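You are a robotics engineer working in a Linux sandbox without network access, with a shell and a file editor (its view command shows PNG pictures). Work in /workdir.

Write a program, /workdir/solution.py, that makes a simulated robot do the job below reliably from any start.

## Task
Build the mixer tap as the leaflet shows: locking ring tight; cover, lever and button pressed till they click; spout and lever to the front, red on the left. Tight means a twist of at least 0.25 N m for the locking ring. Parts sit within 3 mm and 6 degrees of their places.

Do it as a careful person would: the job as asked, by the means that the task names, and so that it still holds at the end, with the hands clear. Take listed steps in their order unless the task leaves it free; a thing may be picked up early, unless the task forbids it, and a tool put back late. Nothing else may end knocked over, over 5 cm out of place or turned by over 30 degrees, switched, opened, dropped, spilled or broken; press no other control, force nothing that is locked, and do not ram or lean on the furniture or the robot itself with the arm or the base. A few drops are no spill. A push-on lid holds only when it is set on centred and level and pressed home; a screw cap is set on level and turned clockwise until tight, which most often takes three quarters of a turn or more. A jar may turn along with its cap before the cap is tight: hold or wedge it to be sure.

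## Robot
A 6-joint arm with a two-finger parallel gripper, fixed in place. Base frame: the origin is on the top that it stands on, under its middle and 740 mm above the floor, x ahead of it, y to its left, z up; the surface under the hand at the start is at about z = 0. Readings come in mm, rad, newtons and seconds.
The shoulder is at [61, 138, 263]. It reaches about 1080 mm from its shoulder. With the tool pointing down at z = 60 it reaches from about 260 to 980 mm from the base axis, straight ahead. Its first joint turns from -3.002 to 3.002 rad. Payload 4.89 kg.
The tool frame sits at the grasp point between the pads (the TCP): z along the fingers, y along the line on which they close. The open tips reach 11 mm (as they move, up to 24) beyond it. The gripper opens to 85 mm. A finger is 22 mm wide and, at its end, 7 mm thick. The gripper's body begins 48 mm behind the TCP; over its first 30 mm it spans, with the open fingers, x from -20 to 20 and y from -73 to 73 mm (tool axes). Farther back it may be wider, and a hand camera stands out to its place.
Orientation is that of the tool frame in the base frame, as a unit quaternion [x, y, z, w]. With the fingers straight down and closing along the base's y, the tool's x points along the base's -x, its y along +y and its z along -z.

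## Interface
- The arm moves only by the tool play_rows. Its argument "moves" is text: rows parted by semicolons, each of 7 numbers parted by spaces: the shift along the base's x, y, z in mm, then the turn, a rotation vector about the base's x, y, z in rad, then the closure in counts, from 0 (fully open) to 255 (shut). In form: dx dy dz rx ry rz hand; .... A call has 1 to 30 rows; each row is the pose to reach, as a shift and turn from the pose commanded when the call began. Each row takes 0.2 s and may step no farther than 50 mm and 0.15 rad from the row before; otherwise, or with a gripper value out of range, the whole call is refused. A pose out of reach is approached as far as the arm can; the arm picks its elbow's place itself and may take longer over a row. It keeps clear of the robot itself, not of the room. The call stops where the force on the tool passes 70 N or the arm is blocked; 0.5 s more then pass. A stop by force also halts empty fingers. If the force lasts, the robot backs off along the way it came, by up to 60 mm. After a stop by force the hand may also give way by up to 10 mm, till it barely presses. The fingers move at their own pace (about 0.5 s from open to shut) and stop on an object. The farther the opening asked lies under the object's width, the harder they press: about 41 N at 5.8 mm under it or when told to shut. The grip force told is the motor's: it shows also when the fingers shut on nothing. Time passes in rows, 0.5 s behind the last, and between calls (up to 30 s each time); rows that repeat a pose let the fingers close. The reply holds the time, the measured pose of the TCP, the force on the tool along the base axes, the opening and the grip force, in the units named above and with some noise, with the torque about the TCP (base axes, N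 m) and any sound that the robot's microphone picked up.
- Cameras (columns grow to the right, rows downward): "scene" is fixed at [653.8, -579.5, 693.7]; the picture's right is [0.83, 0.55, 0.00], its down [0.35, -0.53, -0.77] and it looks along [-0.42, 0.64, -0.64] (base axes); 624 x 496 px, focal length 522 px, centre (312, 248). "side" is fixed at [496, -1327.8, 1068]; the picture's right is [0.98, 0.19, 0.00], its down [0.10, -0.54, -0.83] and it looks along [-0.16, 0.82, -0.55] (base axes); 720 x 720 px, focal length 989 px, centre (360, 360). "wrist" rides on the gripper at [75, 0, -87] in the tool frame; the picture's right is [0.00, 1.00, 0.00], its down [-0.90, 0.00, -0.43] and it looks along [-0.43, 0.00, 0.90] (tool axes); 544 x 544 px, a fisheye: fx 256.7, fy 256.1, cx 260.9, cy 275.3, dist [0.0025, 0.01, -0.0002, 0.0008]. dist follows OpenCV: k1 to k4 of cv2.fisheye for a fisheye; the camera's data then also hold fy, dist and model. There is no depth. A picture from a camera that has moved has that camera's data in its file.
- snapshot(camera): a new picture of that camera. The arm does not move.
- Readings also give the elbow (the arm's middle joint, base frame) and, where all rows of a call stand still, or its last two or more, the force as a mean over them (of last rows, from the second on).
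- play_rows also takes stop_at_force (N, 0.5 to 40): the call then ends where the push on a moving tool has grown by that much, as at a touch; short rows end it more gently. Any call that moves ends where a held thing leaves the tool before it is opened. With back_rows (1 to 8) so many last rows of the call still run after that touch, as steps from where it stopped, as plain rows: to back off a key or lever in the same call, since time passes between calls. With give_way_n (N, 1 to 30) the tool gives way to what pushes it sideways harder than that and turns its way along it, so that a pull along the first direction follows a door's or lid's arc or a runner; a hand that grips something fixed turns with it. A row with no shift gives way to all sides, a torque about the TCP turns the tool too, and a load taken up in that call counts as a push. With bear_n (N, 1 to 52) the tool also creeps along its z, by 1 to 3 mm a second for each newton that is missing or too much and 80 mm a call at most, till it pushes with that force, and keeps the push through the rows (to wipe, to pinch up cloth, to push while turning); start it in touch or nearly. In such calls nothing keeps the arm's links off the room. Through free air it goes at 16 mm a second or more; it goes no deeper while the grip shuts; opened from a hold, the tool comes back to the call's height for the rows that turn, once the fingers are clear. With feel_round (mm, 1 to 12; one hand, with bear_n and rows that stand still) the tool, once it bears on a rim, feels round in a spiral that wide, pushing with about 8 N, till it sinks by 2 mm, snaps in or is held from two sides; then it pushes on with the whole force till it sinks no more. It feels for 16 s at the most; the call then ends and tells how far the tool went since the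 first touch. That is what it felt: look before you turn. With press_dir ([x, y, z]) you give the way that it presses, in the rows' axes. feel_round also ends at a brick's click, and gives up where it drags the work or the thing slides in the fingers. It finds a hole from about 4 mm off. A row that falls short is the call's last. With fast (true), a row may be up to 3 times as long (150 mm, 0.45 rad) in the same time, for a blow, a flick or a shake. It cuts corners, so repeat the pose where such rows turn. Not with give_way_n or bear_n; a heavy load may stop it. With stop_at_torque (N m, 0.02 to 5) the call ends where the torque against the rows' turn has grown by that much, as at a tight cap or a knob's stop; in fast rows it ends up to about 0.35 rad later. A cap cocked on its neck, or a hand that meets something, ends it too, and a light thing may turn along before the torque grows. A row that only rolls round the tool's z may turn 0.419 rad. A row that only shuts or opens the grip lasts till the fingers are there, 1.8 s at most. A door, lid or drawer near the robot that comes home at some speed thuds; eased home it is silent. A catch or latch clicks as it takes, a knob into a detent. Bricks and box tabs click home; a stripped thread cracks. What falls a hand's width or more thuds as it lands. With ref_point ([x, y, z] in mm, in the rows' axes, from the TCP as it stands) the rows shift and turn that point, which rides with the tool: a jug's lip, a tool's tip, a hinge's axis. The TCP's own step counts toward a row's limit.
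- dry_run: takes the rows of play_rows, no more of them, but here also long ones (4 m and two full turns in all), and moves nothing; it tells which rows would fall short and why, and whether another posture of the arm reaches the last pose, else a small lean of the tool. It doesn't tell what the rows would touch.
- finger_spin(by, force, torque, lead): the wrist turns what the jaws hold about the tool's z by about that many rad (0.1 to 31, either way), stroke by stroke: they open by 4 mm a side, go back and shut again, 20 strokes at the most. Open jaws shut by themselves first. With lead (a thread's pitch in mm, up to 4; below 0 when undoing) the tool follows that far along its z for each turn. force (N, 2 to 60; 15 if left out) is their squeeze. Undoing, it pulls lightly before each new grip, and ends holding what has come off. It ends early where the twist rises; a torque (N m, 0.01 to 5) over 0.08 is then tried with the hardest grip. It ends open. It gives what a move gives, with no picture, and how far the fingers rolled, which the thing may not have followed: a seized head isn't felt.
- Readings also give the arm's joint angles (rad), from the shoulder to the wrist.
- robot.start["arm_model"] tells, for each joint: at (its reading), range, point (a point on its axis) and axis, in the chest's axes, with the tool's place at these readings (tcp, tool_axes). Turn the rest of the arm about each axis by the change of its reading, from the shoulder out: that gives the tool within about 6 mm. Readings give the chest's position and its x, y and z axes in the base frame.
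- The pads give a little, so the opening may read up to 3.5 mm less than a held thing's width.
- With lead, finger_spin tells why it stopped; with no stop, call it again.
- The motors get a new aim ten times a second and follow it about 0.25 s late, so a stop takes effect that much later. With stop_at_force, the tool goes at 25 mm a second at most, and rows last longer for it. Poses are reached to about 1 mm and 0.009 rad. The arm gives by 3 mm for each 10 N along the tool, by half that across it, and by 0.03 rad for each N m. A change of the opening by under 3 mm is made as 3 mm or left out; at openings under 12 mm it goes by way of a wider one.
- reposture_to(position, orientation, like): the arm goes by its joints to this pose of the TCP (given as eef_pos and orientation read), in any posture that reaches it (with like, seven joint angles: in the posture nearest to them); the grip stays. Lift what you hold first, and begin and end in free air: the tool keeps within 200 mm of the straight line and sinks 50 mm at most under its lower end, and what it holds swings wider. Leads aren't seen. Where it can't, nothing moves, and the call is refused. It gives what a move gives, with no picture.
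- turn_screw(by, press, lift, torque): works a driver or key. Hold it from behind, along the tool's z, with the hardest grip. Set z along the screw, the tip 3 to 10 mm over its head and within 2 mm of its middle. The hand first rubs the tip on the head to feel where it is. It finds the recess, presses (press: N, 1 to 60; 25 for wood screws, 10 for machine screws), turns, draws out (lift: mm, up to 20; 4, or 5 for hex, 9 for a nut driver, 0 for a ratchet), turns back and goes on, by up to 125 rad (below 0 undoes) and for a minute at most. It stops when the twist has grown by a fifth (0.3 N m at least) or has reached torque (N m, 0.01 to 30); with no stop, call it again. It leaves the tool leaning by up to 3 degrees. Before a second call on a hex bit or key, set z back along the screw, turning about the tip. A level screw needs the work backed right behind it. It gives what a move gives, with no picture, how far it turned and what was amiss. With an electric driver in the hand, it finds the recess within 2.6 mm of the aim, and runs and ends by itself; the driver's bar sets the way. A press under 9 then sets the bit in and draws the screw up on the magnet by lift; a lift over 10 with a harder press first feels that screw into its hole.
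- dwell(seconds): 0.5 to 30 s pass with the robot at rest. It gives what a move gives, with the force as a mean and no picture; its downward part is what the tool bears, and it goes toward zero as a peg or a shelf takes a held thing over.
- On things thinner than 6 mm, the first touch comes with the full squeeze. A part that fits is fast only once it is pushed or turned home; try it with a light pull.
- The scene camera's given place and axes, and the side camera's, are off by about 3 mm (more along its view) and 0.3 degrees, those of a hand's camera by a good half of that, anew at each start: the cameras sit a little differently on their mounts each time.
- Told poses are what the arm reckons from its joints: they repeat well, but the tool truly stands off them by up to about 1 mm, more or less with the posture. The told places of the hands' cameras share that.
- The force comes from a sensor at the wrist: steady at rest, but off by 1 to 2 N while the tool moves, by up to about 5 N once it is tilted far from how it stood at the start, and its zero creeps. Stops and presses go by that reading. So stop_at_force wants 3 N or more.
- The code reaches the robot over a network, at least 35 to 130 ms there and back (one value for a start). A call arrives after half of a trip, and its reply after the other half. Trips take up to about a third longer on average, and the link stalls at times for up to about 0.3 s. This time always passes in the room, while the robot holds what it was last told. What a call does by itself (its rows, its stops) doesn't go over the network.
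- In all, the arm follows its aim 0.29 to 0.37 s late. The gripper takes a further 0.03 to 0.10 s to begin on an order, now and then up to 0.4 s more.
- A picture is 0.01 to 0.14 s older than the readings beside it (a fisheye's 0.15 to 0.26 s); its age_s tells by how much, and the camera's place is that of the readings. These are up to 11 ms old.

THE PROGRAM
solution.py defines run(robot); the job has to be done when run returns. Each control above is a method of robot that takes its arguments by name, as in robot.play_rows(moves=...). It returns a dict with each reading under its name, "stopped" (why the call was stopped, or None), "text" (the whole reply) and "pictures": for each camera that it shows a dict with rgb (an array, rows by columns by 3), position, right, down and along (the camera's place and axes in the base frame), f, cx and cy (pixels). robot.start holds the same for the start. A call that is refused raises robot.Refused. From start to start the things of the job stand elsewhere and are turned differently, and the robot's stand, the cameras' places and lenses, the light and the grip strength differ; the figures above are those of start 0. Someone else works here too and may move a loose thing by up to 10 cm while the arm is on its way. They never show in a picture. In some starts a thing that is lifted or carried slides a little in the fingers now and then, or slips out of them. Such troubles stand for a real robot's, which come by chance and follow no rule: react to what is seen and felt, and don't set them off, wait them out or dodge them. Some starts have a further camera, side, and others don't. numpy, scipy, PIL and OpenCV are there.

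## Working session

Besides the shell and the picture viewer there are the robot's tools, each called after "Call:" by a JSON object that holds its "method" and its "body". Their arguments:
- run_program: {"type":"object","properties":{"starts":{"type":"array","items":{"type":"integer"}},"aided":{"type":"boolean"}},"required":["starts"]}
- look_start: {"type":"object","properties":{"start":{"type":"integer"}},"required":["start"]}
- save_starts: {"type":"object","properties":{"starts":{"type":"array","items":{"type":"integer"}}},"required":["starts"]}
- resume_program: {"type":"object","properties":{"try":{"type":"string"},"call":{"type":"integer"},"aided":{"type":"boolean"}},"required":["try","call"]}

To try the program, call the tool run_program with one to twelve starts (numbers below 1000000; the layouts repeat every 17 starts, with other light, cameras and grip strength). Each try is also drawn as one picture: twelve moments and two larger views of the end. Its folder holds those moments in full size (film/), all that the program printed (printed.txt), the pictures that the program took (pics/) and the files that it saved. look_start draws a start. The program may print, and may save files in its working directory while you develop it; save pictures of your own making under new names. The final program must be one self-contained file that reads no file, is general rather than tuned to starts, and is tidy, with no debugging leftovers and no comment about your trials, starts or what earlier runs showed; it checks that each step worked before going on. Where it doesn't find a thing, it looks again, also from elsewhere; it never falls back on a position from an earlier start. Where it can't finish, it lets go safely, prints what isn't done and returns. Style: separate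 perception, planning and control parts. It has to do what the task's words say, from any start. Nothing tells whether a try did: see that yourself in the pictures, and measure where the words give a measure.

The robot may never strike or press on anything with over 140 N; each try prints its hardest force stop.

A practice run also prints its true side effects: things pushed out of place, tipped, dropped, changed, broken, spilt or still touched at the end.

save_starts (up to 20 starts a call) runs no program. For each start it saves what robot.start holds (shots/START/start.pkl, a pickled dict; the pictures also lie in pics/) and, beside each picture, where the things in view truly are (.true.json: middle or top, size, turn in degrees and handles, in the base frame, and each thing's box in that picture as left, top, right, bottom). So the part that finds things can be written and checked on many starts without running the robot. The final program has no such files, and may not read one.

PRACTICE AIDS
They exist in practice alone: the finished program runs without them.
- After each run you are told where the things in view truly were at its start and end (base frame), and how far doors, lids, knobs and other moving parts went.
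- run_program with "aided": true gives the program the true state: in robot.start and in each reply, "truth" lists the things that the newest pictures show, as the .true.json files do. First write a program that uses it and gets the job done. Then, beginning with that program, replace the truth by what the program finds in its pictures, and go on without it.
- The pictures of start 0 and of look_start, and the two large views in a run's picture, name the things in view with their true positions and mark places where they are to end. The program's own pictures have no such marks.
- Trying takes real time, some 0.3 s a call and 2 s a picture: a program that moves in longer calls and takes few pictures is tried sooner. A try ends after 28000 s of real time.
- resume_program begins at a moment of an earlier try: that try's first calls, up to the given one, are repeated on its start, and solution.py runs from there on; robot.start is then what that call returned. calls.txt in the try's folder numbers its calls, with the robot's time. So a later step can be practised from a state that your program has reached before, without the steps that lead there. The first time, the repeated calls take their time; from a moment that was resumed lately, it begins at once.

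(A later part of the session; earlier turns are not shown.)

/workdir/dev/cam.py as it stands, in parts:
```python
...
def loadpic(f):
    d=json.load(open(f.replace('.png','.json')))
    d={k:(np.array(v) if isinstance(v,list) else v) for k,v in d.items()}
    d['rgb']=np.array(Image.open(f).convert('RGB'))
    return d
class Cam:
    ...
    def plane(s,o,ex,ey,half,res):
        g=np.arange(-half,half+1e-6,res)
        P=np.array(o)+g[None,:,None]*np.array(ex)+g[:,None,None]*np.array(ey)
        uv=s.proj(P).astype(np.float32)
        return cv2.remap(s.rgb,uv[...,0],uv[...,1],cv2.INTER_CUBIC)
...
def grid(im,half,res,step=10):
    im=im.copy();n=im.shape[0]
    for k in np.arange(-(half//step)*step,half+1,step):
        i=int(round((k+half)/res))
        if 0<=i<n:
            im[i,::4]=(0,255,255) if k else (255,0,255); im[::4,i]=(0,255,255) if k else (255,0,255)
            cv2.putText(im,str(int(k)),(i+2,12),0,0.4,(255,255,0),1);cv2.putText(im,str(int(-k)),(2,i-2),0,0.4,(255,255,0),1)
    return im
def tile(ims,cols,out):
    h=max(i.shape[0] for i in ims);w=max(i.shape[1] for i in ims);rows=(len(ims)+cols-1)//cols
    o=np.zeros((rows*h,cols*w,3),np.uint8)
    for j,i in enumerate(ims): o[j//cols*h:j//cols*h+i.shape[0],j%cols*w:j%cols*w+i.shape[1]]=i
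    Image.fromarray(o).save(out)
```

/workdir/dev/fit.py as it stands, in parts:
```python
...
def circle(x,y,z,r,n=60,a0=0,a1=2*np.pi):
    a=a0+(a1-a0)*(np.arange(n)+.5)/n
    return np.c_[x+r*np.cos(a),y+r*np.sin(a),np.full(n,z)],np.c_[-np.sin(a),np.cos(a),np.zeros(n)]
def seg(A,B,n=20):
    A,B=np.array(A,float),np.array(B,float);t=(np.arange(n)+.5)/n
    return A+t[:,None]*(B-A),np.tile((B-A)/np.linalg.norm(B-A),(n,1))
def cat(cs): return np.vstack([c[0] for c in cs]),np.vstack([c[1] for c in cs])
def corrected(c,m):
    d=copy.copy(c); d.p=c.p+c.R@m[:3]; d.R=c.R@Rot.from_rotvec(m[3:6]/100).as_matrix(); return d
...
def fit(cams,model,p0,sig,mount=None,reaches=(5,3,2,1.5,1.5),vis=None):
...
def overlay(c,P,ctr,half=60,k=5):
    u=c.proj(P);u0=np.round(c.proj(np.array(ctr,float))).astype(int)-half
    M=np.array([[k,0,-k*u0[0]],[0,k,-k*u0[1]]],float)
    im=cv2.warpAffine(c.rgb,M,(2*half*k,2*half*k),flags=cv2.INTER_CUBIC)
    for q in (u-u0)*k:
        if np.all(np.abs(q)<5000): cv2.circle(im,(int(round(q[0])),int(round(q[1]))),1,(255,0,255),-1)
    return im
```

View /workdir/pics/t.png

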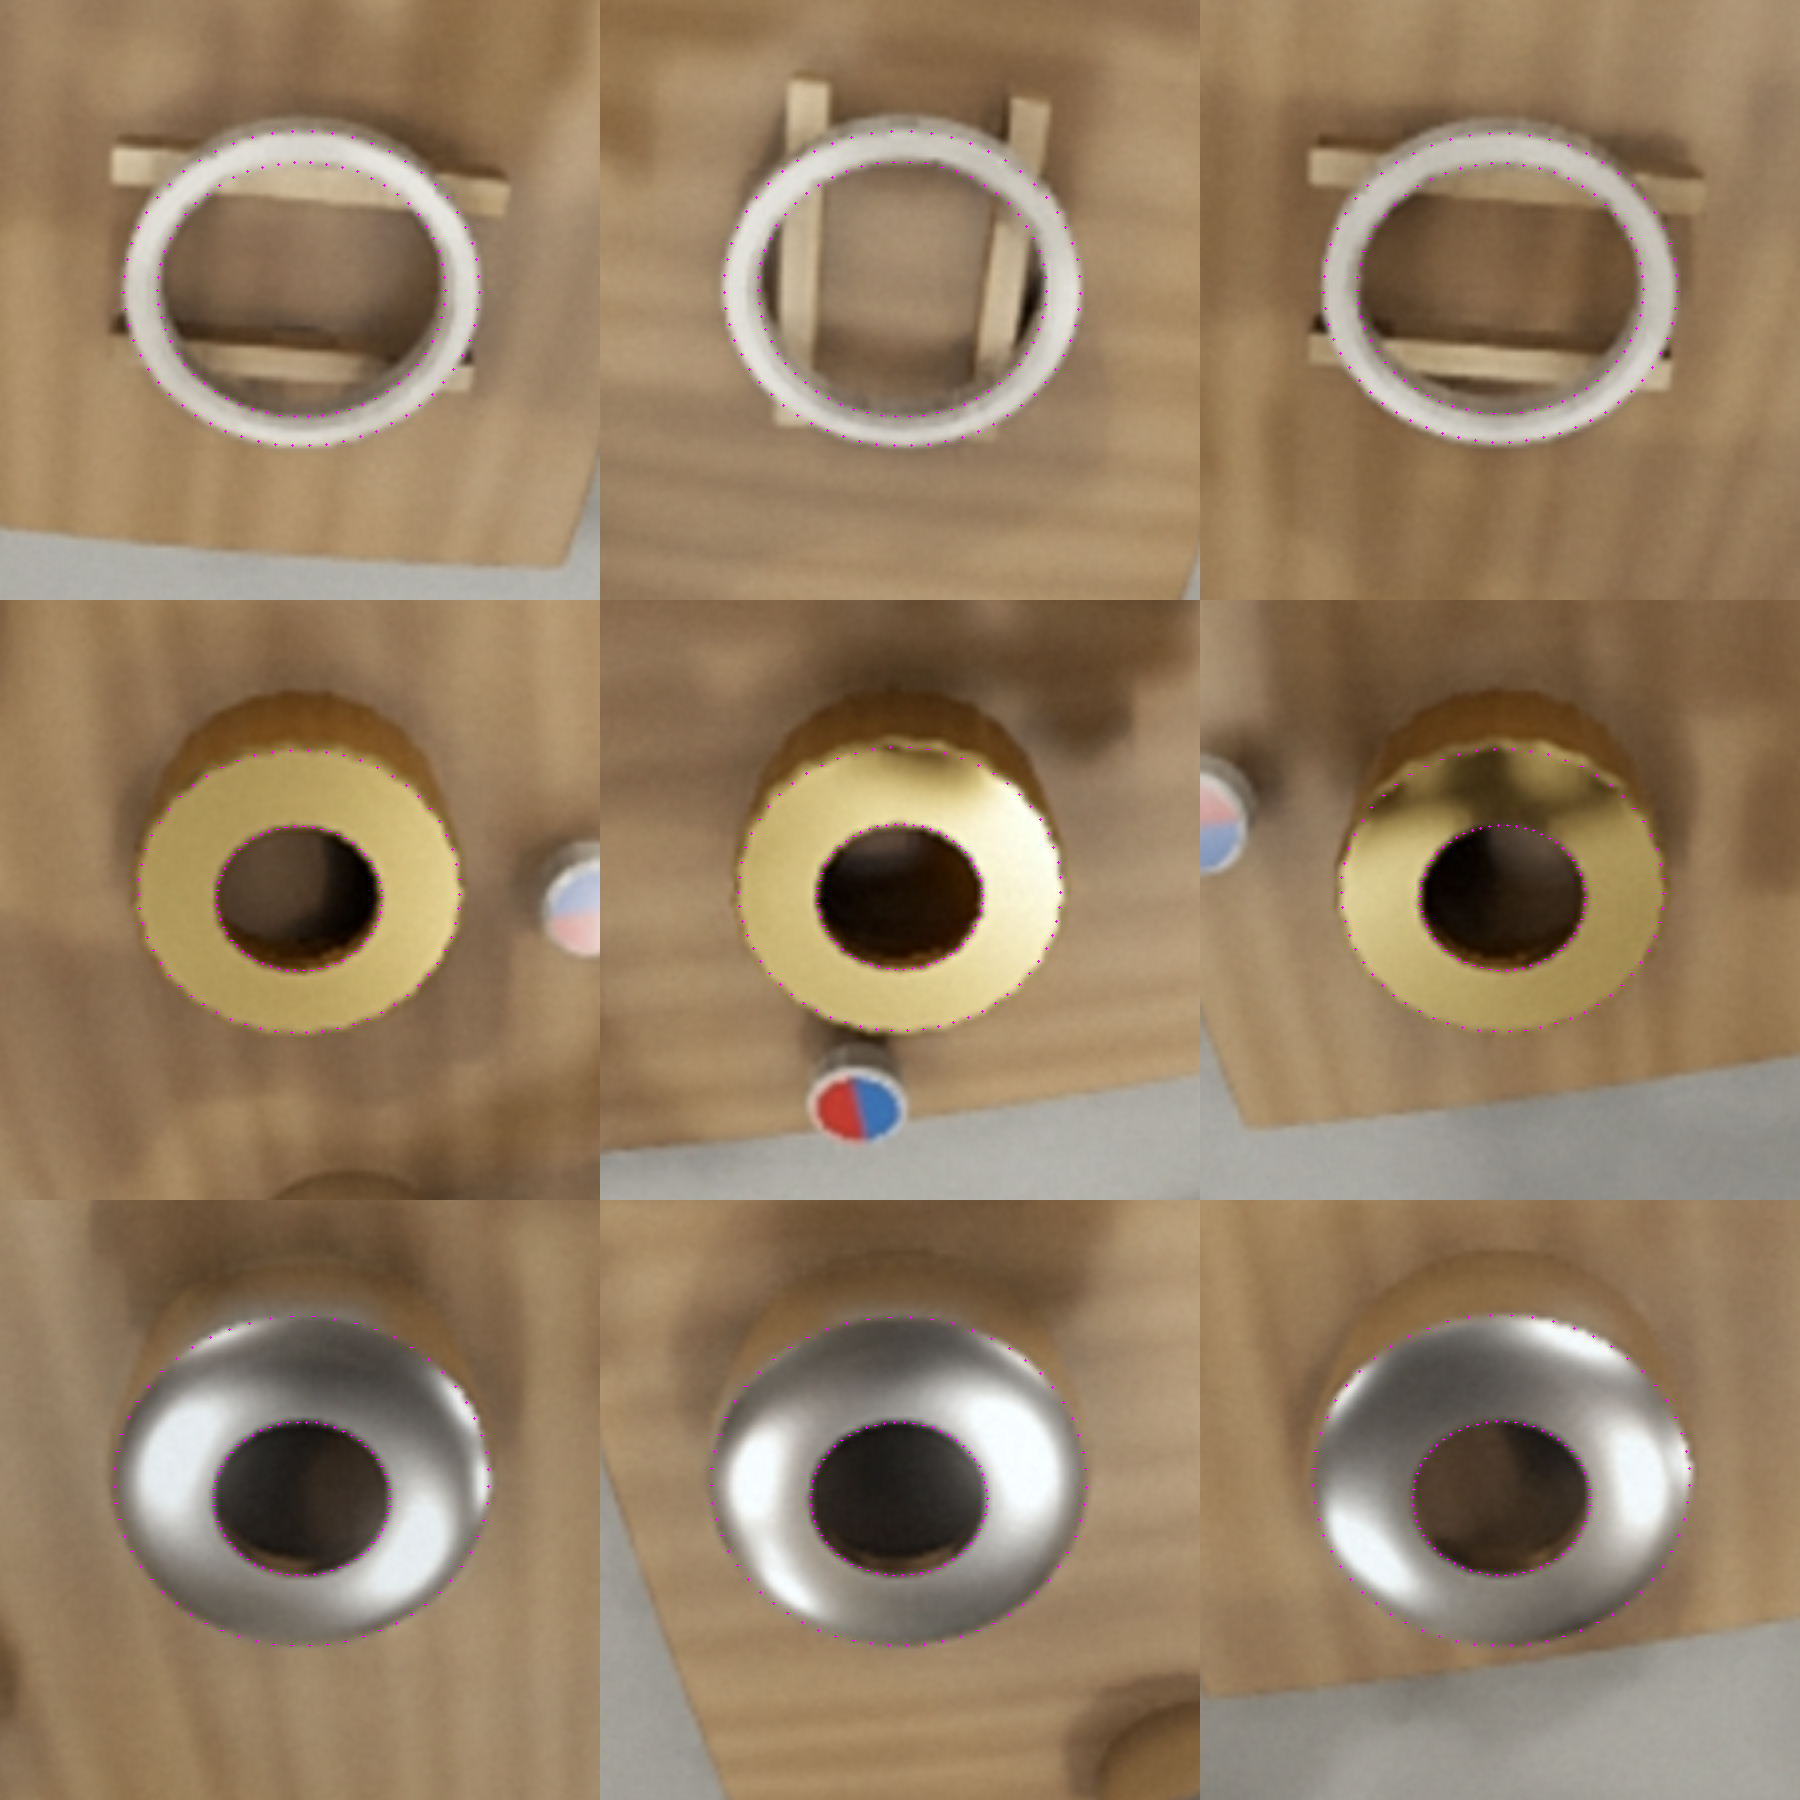

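View /workdir/pics/t2.png

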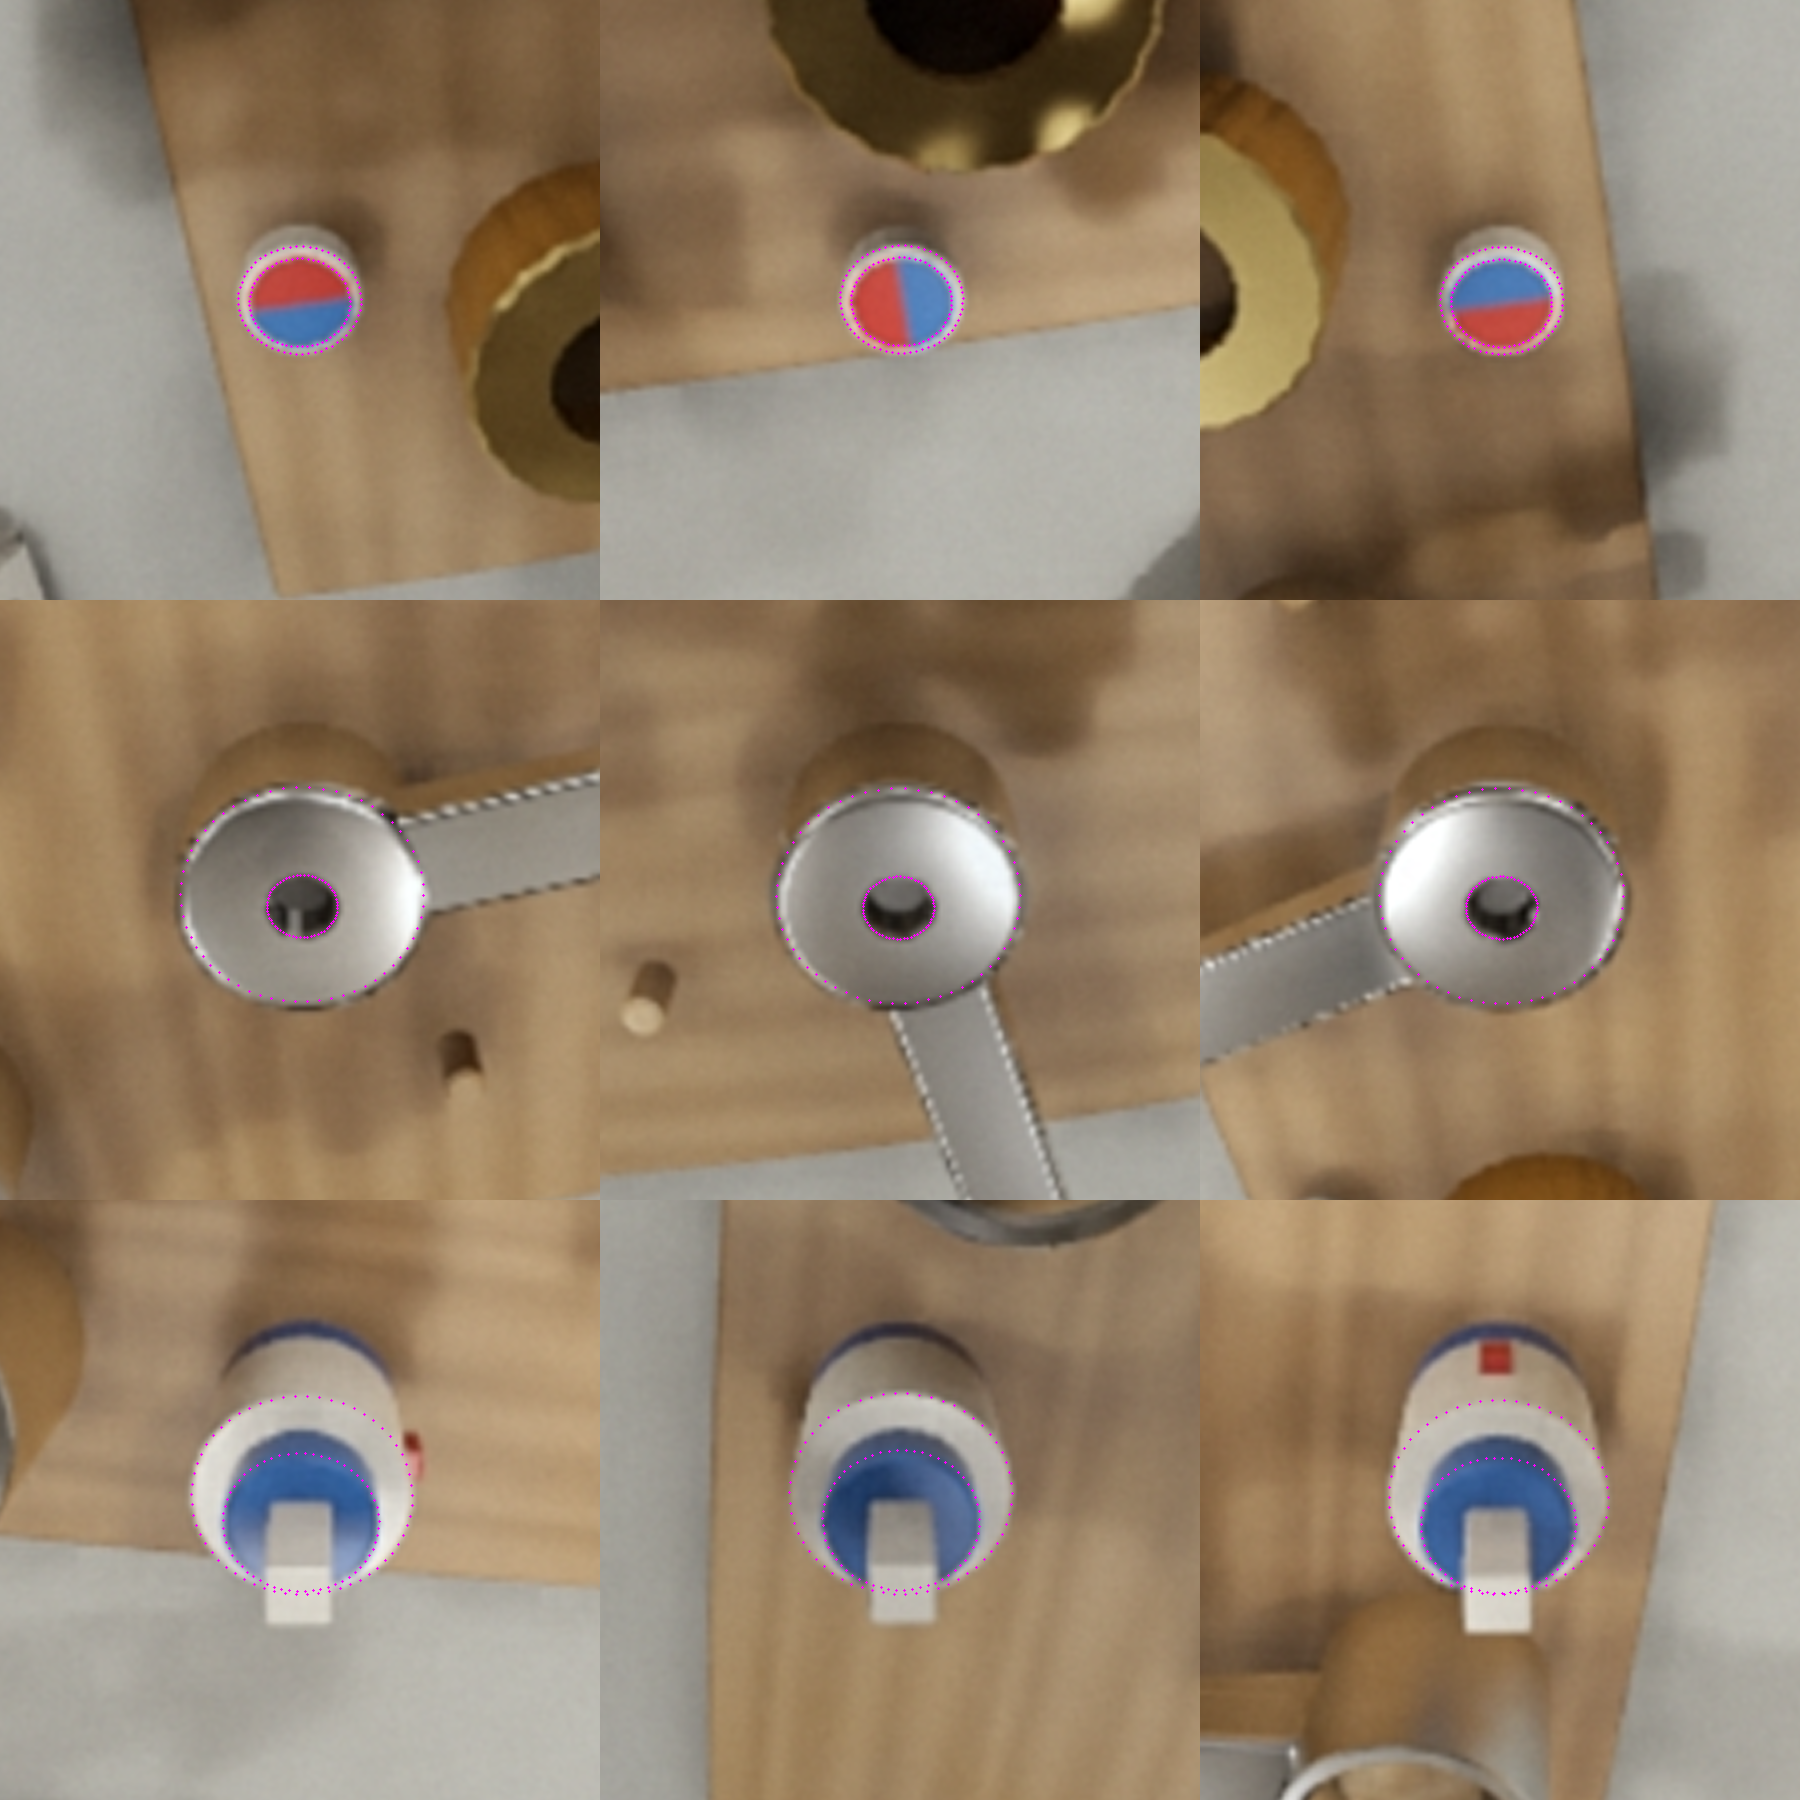

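```bash
cd /workdir/dev; cat > g3.py <<'EOF'
from fit import *
np.set_printoptions(suppress=True,linewidth=200)
m=np.load('m5.npy')
L=lambda i:corrected(Cam(loadpic('../runs/005_start5/pics/%03d_wrist.png'%i)),m)
K=lambda i:corrected(Cam(loadpic('../runs/004_start5/pics/%03d_wrist.png'%i)),m)
Z=np.zeros(6)
ims=[]
def place(c,x,y,z,yaw,tilt=0):
    R=Rot.from_euler('ZY',[yaw,tilt],degrees=True).as_matrix()
    return c[0]@R.T+[x,y,z],c[1]@R.T
def bar(x0,x1,h0,h1,z0,z1):
    return [seg([x0,h0,z0],[x1,h1,z1],30),seg([x0,-h0,z0],[x1,-h1,z1],30),seg([x1,-h1,z1],[x1,h1,z1],10)]
def lever(p):
    return place(cat([circle(0,0,p[3],p[4]),circle(0,0,36,5.2)]+bar(22,*p[5:10])),p[0],p[1],0,p[2])
cams=[L(i) for i in (99,101,104)]+[K(3),K(6)]
p=fit(cams,lever,[345.9,-357.3,14,34,19,99,9,8,34,50],[3]*10,mount=Z,reaches=(3,3,2,1.5,1.5))
for c in cams[:3]: ims.append(overlay(c,lever(p)[0],[385,-347,40],100,3))
def spout(p):
    return place(cat([circle(0,0,0,p[4]),circle(0,0,0,p[5])]+bar(28,*p[6:11])),p[0],p[1],p[3],p[2],3)
cams=[L(i) for i in (60,63,65)]+[K(40),K(42)]
p=fit(cams,spout,[319,177,169,65,26,21.5,127,12,12,-12,-8],[3]*11,mount=Z,reaches=(2,2,2,2,1.5,1.5))
for c in cams[:3]: ims.append(overlay(c,spout(p)[0],[280,188,55],150,2))
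def cart(p):
    h=p[4];z=p[3]
    return place(cat([circle(0,0,50.2,17.5),circle(0,0,58.6,11.7),seg([h,h,z],[h,-h,z]),seg([-h,h,z],[-h,-h,z]),seg([h,h,z],[-h,h,z]),seg([h,-h,z],[-h,-h,z])]),p[0],p[1],0,p[2])
cams=[L(i) for i in (49,52,56)]+[K(i) for i in (29,31,34,36)]
p=fit(cams,cart,[341.8,244.4,85,80,4.5],[3]*5,mount=Z)
d=np.array([np.cos(np.radians(p[2])),np.sin(np.radians(p[2])),0]);e=np.array([-d[1],d[0],0])
ims.append(grid(K(36).plane(np.array([p[0],p[1],30])+d*20.5,e,[0,0,-1],30,0.1),30,.1,5))
ims.append(grid(K(34).plane(np.array([p[0],p[1],30])+d*20.5,e,[0,0,-1],30,0.1),30,.1,5))
ims.append(grid(K(25).plane(np.array([352.3-20.4,-20.4,90]),[0,-1,0],[0,0,-1],30,0.1),30,.1,5))
tile(ims,3,'../pics/t.png')
EOF
python3 g3.py
```

```text
rms 0.355 p [ 345.95 -357.27   13.84   33.95   18.37   97.91    8.1     7.55   34.81   50.36]
rms 0.388 p [318.   176.33 168.13  64.73  24.89  22.39 123.62  11.32  12.12 -13.81  -3.69]
rms 0.319 p [341.92 244.35  85.07  79.9    4.41]
```

View /workdir/pics/t.png

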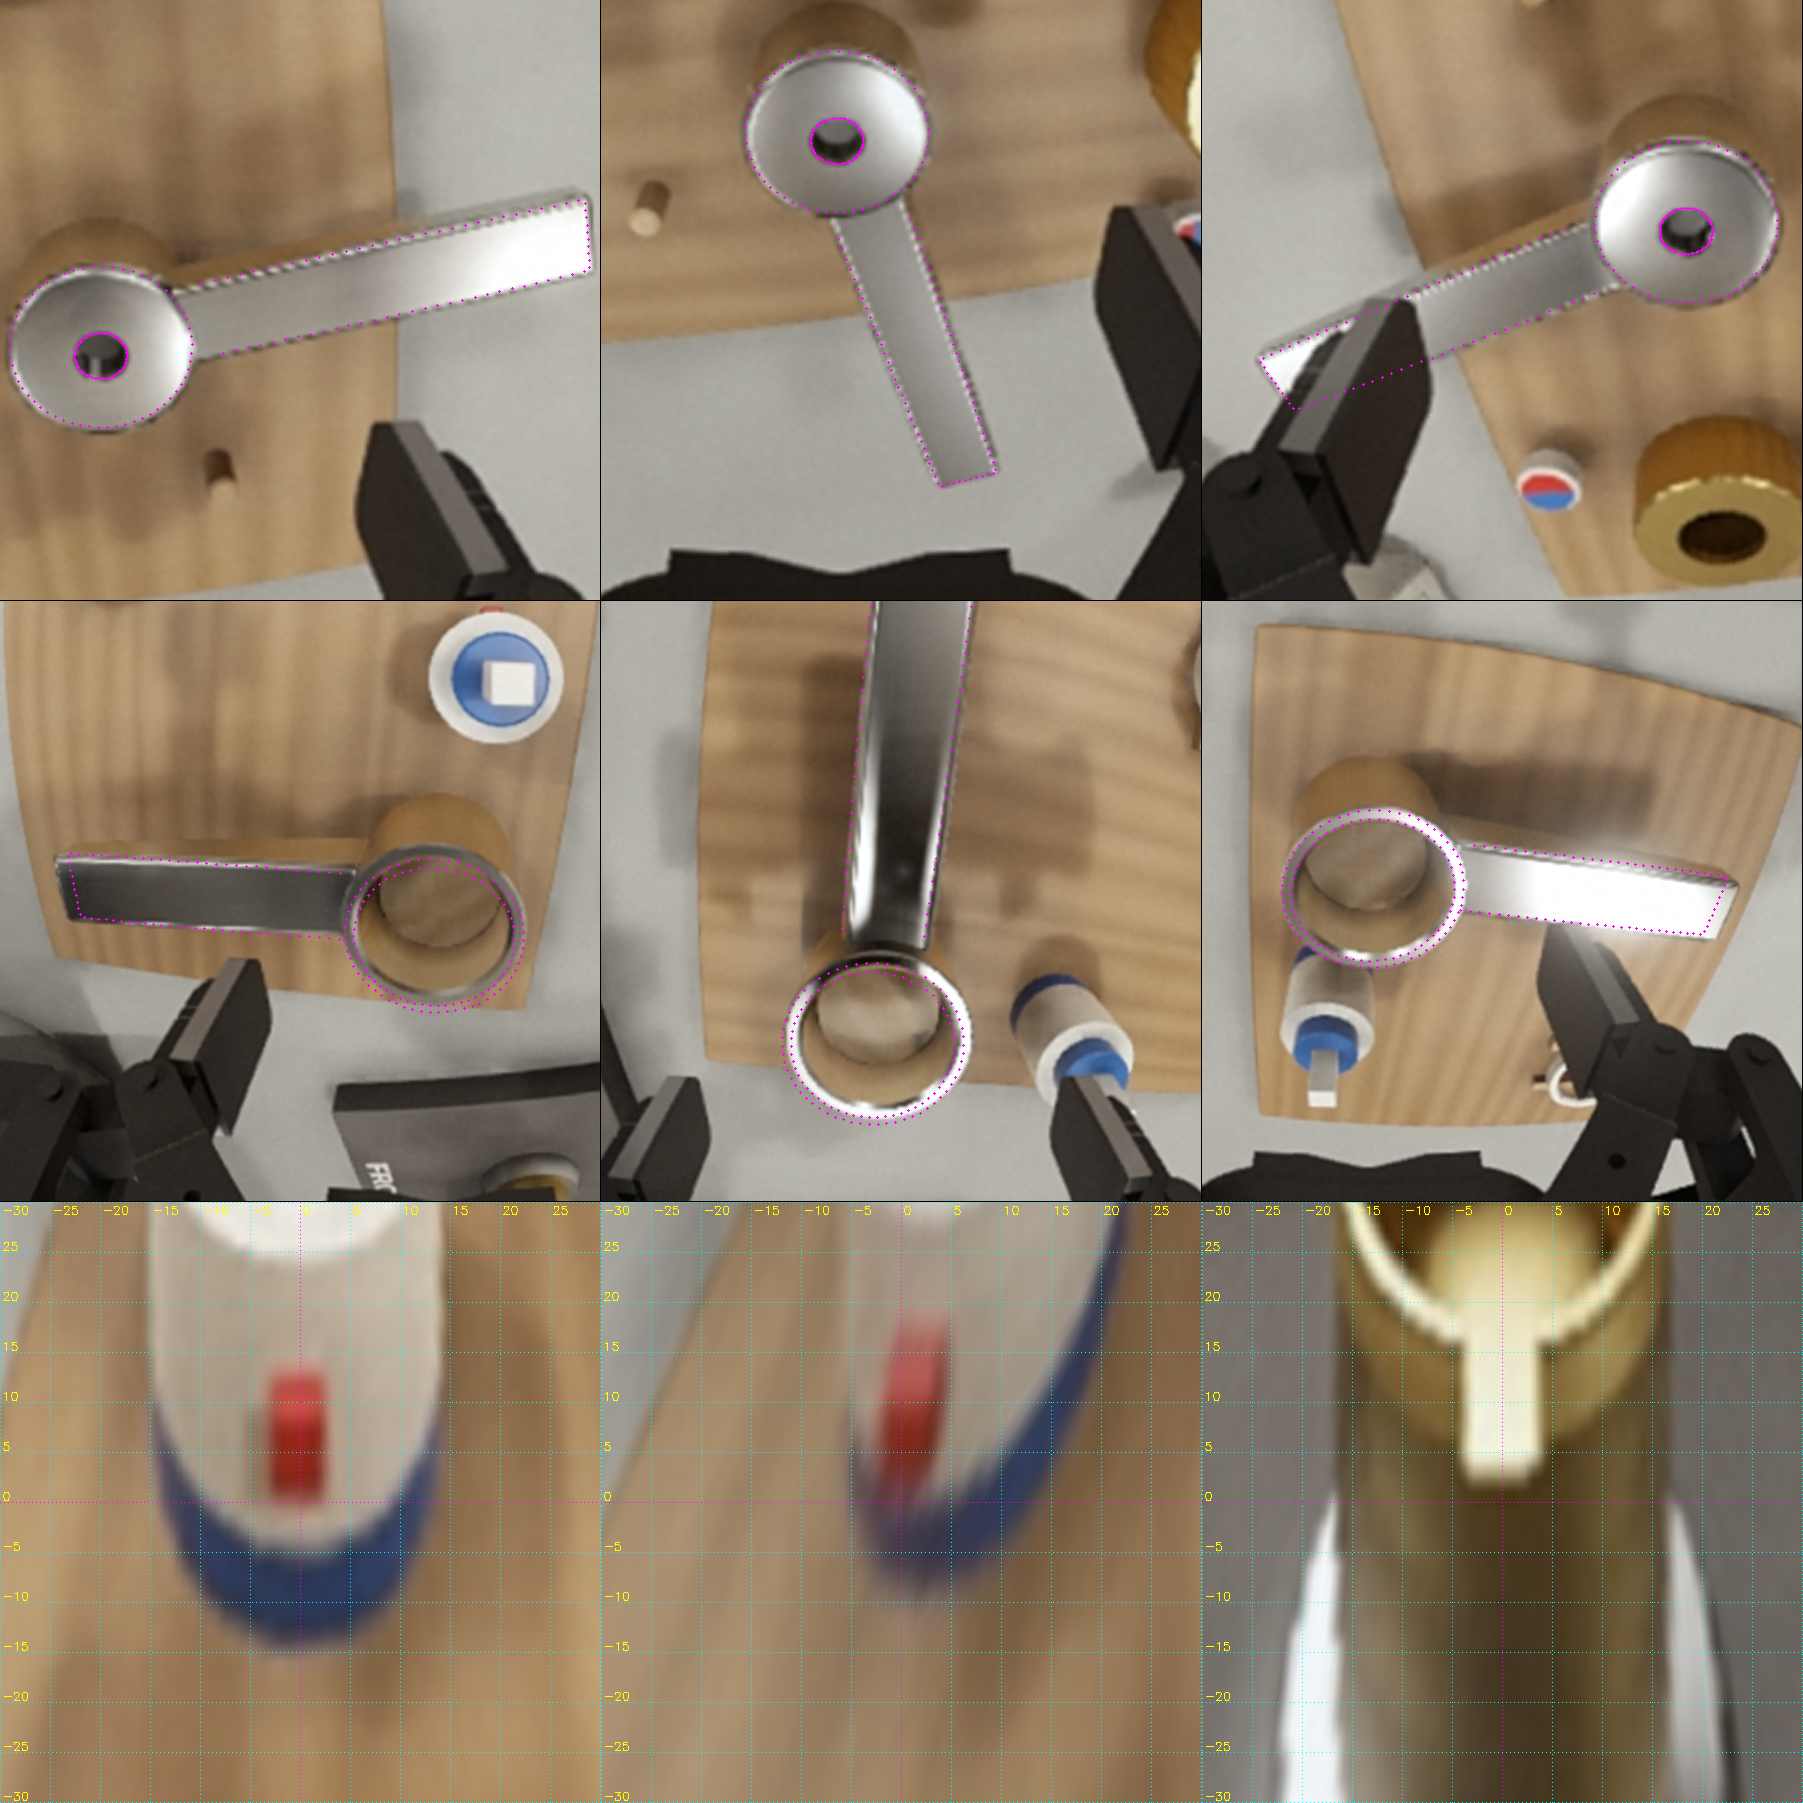

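```bash
cd /workdir/dev; cat > g4.py <<'EOF'
exec(open('g3.py').read().split('def lever')[0])
def spout(p):
    return place(cat([circle(0,0,0,p[4]),circle(0,0,0,p[5])]+bar(28,*p[6:11])),p[0],p[1],p[3],p[2],3)
cams=[L(i) for i in (60,63,65)]+[K(40),K(42)]
p=fit(cams,spout,[317.2,177.6,168.3,63.5,26,21.5,127,12,12,-14,-5],[3]*11,mount=Z,reaches=(2,2,2,2,1.5,1.5))
for c in cams[:5]: ims.append(overlay(c,spout(p)[0],[280,188,55],150,2))
d=np.array([np.cos(np.radians(p[2])),np.sin(np.radians(p[2])),0])
ims.append(grid(K(36).plane(np.array([p[0],p[1],30])+d*60,d,[0,0,-1],90,0.3),90,.3,10))
tile(ims,3,'../pics/t.png')
EOF
python3 g4.py
```

```text
rms 0.349 p [317.62 178.01 168.98  61.47  25.76  22.8  125.79  11.17  12.04 -13.06   3.09]
```

View /workdir/pics/t.png

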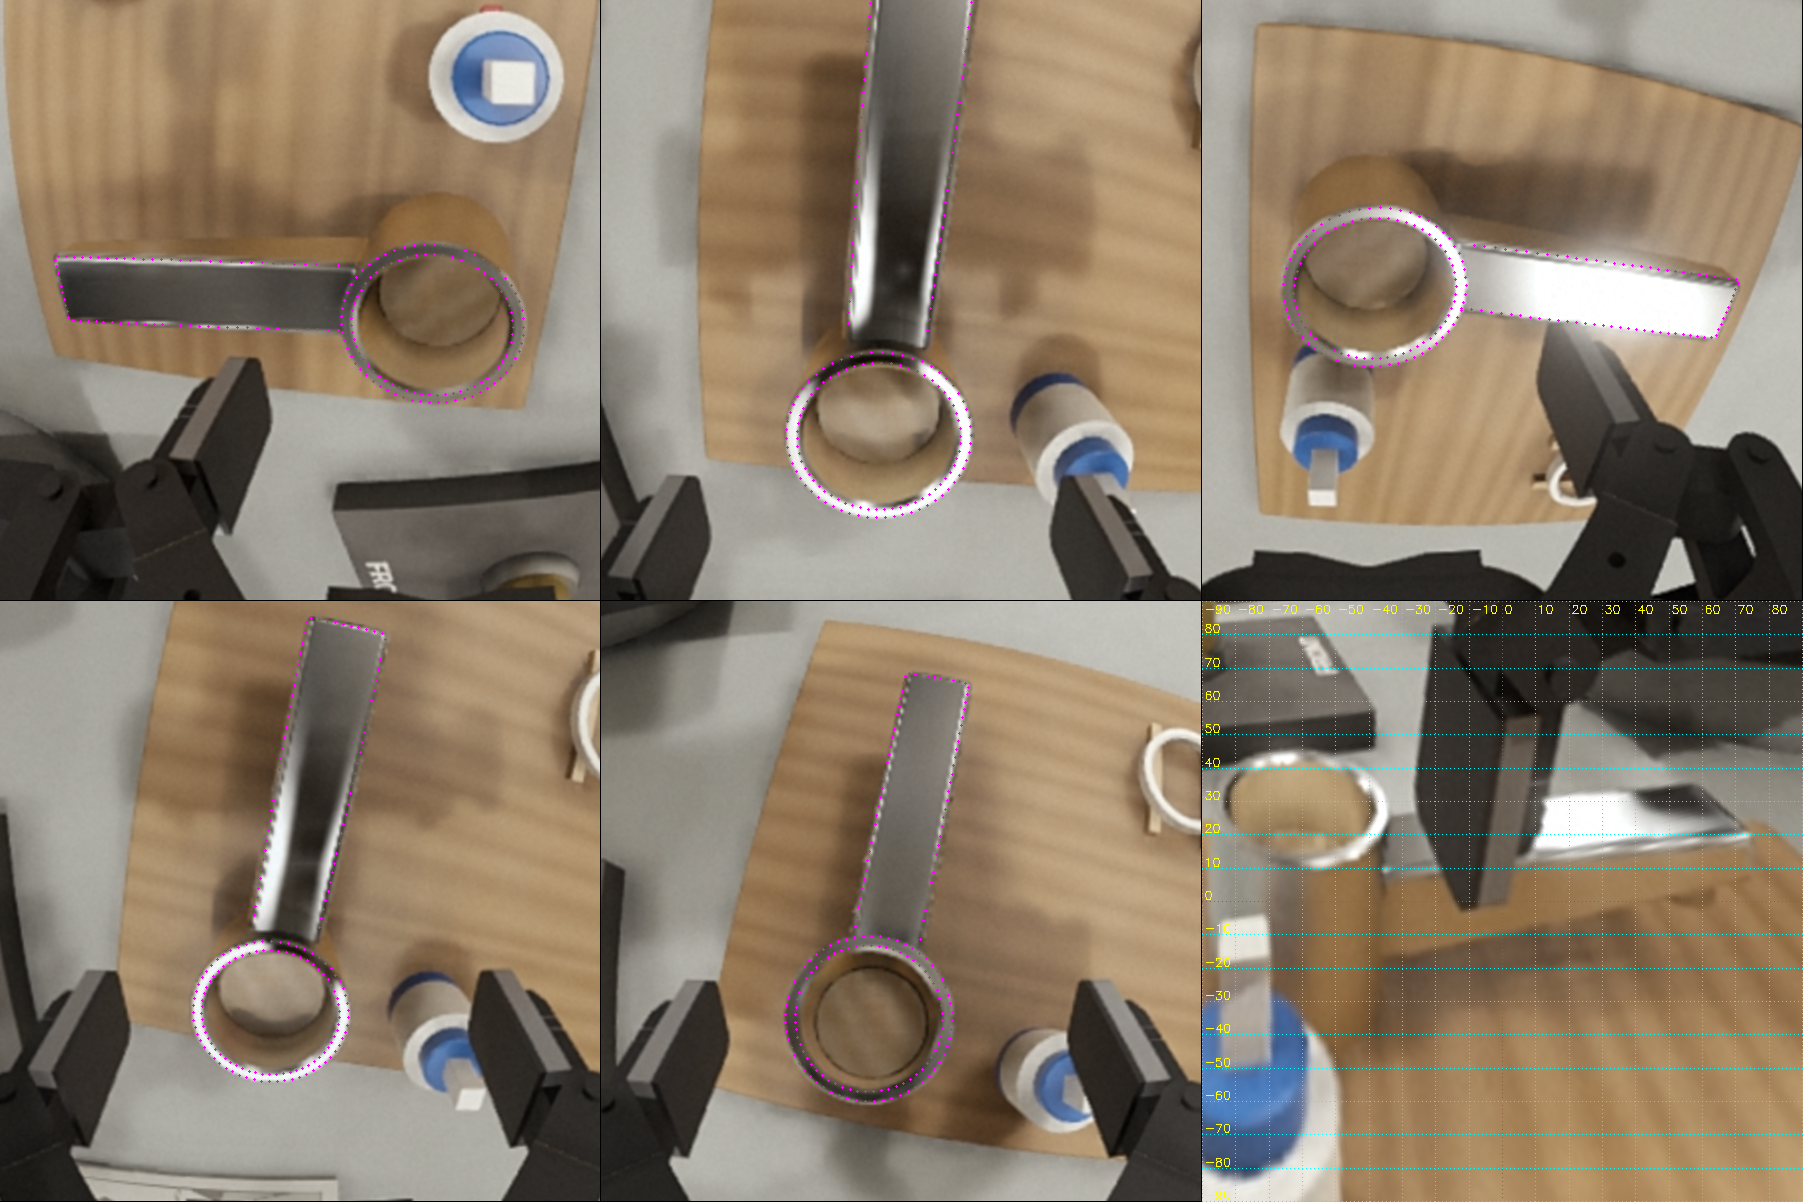

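```bash
cd /workdir; cat > dev/base2.py <<'EOF'
import numpy as np, json, pickle
from scipy.spatial.transform import Rotation as Rot
import cv2
rad=np.radians
def down(yaw):
    c,s=np.cos(yaw),np.sin(yaw)
    return np.array([[c,s,0],[s,-c,0],[0,0,-1.]])
def wrap(a): return (a+np.pi)%(2*np.pi)-np.pi
def counts(w): return int(np.clip(np.interp(w,[0,17.9,35.3,52.1,65.2,85.1],[255,200,150,100,60,0]),0,255))
def tip(w): return 24.3-57*(1-np.sqrt(1-(w/114-.098)**2))
class Arm:
    def __init__(s,robot):
        s.r=robot; s.take(robot.start,'start'); s.hand=0 if robot.start['gripper_force']<5 else 255
        if s.hand==0: s.hand=counts(robot.start['grip_width'])
    def take(s,r,tag):
        s.last=r
        s.p=np.array(r['eef_pos'],float); s.R=Rot.from_quat(r['orientation']).as_matrix()
        known=('time_s','eef_pos','orientation','wrist_force','moment','grip_width','gripper_force','joint angles','elbow','chest','joints allow')
        extra=[l for l in r['text'].split('\n') if not l.startswith(known)]
        if tag: print('%6.1f %-10s'%(r['time_s'],tag),r['eef_pos'],'yaw %.1f tilt'%np.degrees(s.yaw()),np.degrees(s.R[:2,2]).round(2),'F',r['wrist_force'],'M',r['moment'],'w',r['grip_width'],r['gripper_force'],r['stopped'] or '',extra or '')
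        return r
    def yaw(s): return np.arctan2(s.R[1,0],s.R[0,0])
    def rows(s,rows,tag='',**kw):
        txt='; '.join(' '.join('%.2f'%v for v in d)+' '+' '.join('%.5f'%v for v in rv)+' %d'%h for d,rv,h in rows)
        s.hand=rows[-1][2]
        return s.take(s.r.play_rows(moves=txt,**kw),tag)
    def by(s,d=(0,0,0),rv=(0,0,0),hand=None,step=40,turn=.14,hold=0,tag='',**kw):
        d=np.array(d,float);rv=np.array(rv,float);hand=s.hand if hand is None else hand
        n=int(max(1,np.ceil(np.linalg.norm(d)/step),np.ceil(np.linalg.norm(rv)/turn)))
        return s.rows([(d*k/n,rv*k/n,hand) for k in list(range(1,n+1))+[n]*hold],tag,**kw)
    def go(s,p,yaw=None,R=None,**kw):
        if R is None: R=down(s.yaw() if yaw is None else yaw)
        yaw=np.arctan2(R[1,0],R[0,0])
        az=lambda q:np.arctan2(q[1],q[0]-60)-np.arcsin(131/np.hypot(q[1],q[0]-60))
        j=s.last['joint angles']
        dy=(j[6]+wrap(az(p)-az(s.p)))-wrap(np.pi+az(p)-yaw)
        if abs(dy)>2.5:
            s.by((np.array(p)-s.p)/2,[0,0,dy/2],**{**kw,'tag':''})
        return s.by(np.array(p)-s.p,Rot.from_matrix(R@s.R.T).as_rotvec(),**kw)
    def fine(s,p,yaw=None,R=None,tag='fine'):
        if R is None: R=down(s.yaw() if yaw is None else yaw)
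        for i in range(5):
            s.go(p,R=R,hold=1,tag=tag)
            if np.linalg.norm((s.p-p)[:2])<.25 and abs(s.p[2]-p[2])<.5 and np.linalg.norm(Rot.from_matrix(R@s.R.T).as_rotvec())<.004: break
    def snap(s,cam='wrist'):
        return s.r.snapshot(camera=cam)['pictures'][cam]
    def truth(s,*names):
        for t in s.r.snapshot(camera='side')['truth']:
            if any(n in t['name'] for n in names): print('      TRUTH',t['name'],t['centre'],t['yaw'],t['tilt'],t['foot_top_z'],{k:v for k,v in t.items() if k not in('name','centre','size','yaw','tilt','foot_top_z','box')})
    def up(s,z): s.go([s.p[0],s.p[1],z])
PX,PY=352.3,-20.4
def pick(a,x,y,z,yaw,w,R=None,safe=200):
    a.up(max(safe,a.p[2]))
    a.go([x,y,safe],yaw,hand=counts(w+18))
    a.fine([x,y,z+30],yaw,R)
    a.by([0,0,-30],step=10,stop_at_force=10,tag='down')
    a.fine([x,y,z],yaw,R)
    a.by(hand=counts(w-10),hold=2,tag='grip')
    a.snap()
    a.by([0,0,30],step=10,tag='lift')
    a.by([0,0,safe-a.p[2]],tag='lift')
EOF
cat dev/base2.py > solution.py; cat >> solution.py <<'EOF'

def run(robot):
    a=Arm(robot)
    a.go([400,-260,260])
    a.go([400,0,220])
    pick(a,212.83,326.5,36.5,rad(180),52)
    a.go([PX,PY,200],rad(180))
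    a.fine([PX,PY,135],rad(180)); a.snap()
    a.by([0,0,-20],step=2,stop_at_force=5,tag='in')
    a.by([0,0,-60],step=5,stop_at_force=5,tag='in')
    a.snap(); a.truth('slip')
    a.by(hand=counts(66),hold=2,tag='open')
    a.by([0,0,100],tag='up'); a.snap(); a.truth('slip')
    # spout
    d=np.array([np.cos(rad(169)),np.sin(rad(169)),0])
    T=Rot.from_rotvec(np.cross([0,0,1],d)*rad(2.8)).as_matrix()
    c=np.array([317.62,178.0,61.5])-T[:,2]*12
    pick(a,*c,rad(169),52,R=T@down(rad(169)))
    a.go([PX,PY,200],rad(180))
    a.fine([PX,PY,155],rad(180)); a.snap(); a.truth('spout')
    a.by([0,0,-20],step=2,stop_at_force=6,tag='in')
    a.by([0,0,-70],step=5,stop_at_force=8,tag='in')
    a.snap(); a.truth('spout')
    a.by(hand=counts(66),hold=2,tag='open')
    a.by([0,0,70],tag='up'); a.snap(); a.truth('spout')
    # cartridge
    pick(a,341.9,244.35,62+24.3,rad(85.07),9,safe=220)
    a.go([PX,PY,220],rad(180))
    a.fine([PX,PY,195],rad(180)); a.snap(); a.truth('cart')
    a.by([0,0,-20],step=2,stop_at_force=6,tag='in')
    a.by([0,0,-35],step=3,stop_at_force=6,tag='in')
    a.snap(); a.truth('cart')
    a.by(hand=counts(30),hold=2,tag='open')
    a.by([0,0,40],tag='up'); a.snap(); a.truth('cart')
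    # lock ring
    pick(a,346.1,-257.9,13+21,rad(180),49)
    a.go([PX,PY,200],rad(180))
    a.fine([PX,PY,178],rad(180)); a.snap(); a.truth('lock')
    a.by([0,0,-35],step=3,stop_at_force=6,tag='in')
    a.by([0,0,-35],step=2,stop_at_force=5,tag='in')
    a.snap(); a.truth('lock')
EOF
```

```text
(no output)
```

Call:
{"method": "run_program", "body": {"starts": [5], "aided": true}}

```text
start 5: the program ran to its end; ended at 148 s after 127 calls; force stops 0; side effects: mx ring is still touched; picture: runs/006_start5/film.png
truly, at the start (base frame, mm): slip ring middle [214.0, 328.0, 19.0], turned -101.0 degrees; swivel spout middle [270.0, 188.0, 35.0], turned -101.0 degrees; ceramic cartridge middle [343.0, 247.0, 44.0], turned 175.0 degrees; locking ring middle [346.0, -258.0, 21.0], turned -86.0 degrees; dome cover middle [255.0, -411.0, 23.0], turned -14.0 degrees; tap lever middle [385.0, -347.0, 30.0], turned 104.0 degrees; index button middle [394.0, -270.0, 16.0], turned 93.0 degrees; lever board middle [296.0, -331.0, 11.0], turned -86.0 degrees; leaflet middle [552.0, 0.0, 133.0], turned -90.0 degrees; tap body middle [331.0, -20.0, 53.0], turned -90.0 degrees
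truly, at the end (base frame, mm): slip ring middle [354.0, -21.0, 39.0], turned -101.0 degrees; swivel spout middle [302.0, -20.0, 70.0], turned -90.0 degrees; ceramic cartridge middle [351.0, -21.0, 111.0], turned -91.0 degrees; locking ring middle [353.0, -20.0, 113.0], turned -87.0 degrees; dome cover middle [255.0, -411.0, 23.0], turned -14.0 degrees; tap lever middle [385.0, -347.0, 30.0], turned 104.0 degrees; index button middle [394.0, -270.0, 16.0], turned 93.0 degrees; tap body middle [331.0, -20.0, 53.0], turned -90.0 degrees; leaflet middle [552.0, 0.0, 133.0], turned -90.0 degrees; spout board middle [259.0, 252.0, 19.0], turned -102.0 degrees; lever board middle [296.0, -331.0, 11.0], turned -86.0 degrees
0.0] w 66.9 0.1  
 125.0 down       [346.2, -257.6, 33.4] yaw -179.7 tilt [0.23 0.  ] F [-1.1, -1.3, -0.3] M [0.21, -0.15, 0.02] w 66.9 0.1  
 126.1 fine       [346.2, -257.6, 34.4] yaw 179.9 tilt [ 0.23 -0.11] F [-1.2, -1.2, -0.2] M [0.17, -0.17, 0.0] w 66.9 0.0  
 127.2 fine       [346.1, -258.8, 33.5] yaw 179.9 tilt [-0.34  0.  ] F [-0.8, -0.8, -0.5] M [0.13, -0.12, 0.0] w 66.9 0.1  
 128.3 fine       [346.6, -257.5, 34.6] yaw 179.9 tilt [ 0.23 -0.11] F [-1.1, -0.8, 0.0] M [0.12, -0.16, -0.01] w 66.9 0.1  
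 129.4 fine       [345.5, -257.4, 33.5] yaw -179.7 tilt [ 0.23 -0.11] F [-1.2, -1.1, 0.3] M [0.17, -0.17, 0.0] w 66.9 0.0  
 130.4 fine       [346.1, -258.6, 34.7] yaw 179.9 tilt [-0.34  0.  ] F [-0.6, -1.6, -0.1] M [0.22, -0.07, 0.0] w 66.9 0.1  
 132.1 grip       [346.1, -258.5, 34.7] yaw 179.9 tilt [-0.34  0.11] F [0.0, -1.0, 0.3] M [0.16, 0.02, -0.01] w 50.1 38.4  ['mean force: [-0.24, -0.8, 0.74]']
 133.5 lift       [346.2, -258.6, 64.0] yaw 179.9 tilt [-0.34  0.11] F [-1.5, -0.7, -1.2] M [0.11, -0.21, 0.0] w 50.1 38.7  
 135.0 lift       [346.1, -258.1, 200.0] yaw 179.9 tilt [-0.34  0.11] F [-0.3, -0.1, -1.2] M [0.02, -0.04, 0.0] w 50.1 38.5  
 137.9 fine       [352.7, -20.9, 178.5] yaw -179.5 tilt [-0.34  0.11] F [-0.4, -0.8, -1.1] M [0.12, -0.05, 0.0] w 50.1 38.9  
 139.0 fine       [352.5, -20.8, 177.2] yaw 179.9 tilt [ 0.23 -0.  ] F [-1.0, -1.1, -1.1] M [0.17, -0.14, 0.01] w 50.1 39.4  
 140.1 fine       [351.5, -20.6, 178.0] yaw 179.9 tilt [ 0.23 -0.  ] F [-1.3, -1.2, -0.7] M [0.19, -0.19, 0.01] w 50.1 39.1  
 141.1 fine       [352.8, -20.0, 178.6] yaw 179.9 tilt [-0.34  0.11] F [-0.4, -0.4, -1.5] M [0.06, -0.07, 0.0] w 50.1 38.9  
 142.2 fine       [352.4, -20.8, 177.6] yaw 179.9 tilt [ 0.23 -0.  ] F [-0.5, -1.0, -1.7] M [0.15, -0.08, -0.01] w 50.1 38.8  
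      TRUTH locking ring [353.0, -21.0, 164.0] -86.0 1 [151.0, 177.0] {}
 145.5 in         [352.4, -20.7, 142.9] yaw 179.9 tilt [ 0.23 -0.  ] F [-0.8, -1.3, -1.0] M [0.2, -0.11, 0.01] w 50.1 39.1  
 148.1 in         [352.7, -19.8, 126.8] yaw 179.9 tilt [0.23 0.11] F [-0.2, -0.8, -3.0] M [0.18, -0.07, 0.02] w 50.1 39.0 stopped in row 10: the force on the tool changed by as much as was asked; the commanded pose now lies on the row's line, as far along as the tool got ["stopped in row 10: the force on the tool changed by as much as was asked; the commanded pose now lies on the row's line, as far along as the tool got"]
      TRUTH locking ring [353.0, -20.0, 113.0] -87.0 0 [100.0, 125.0] {}
```

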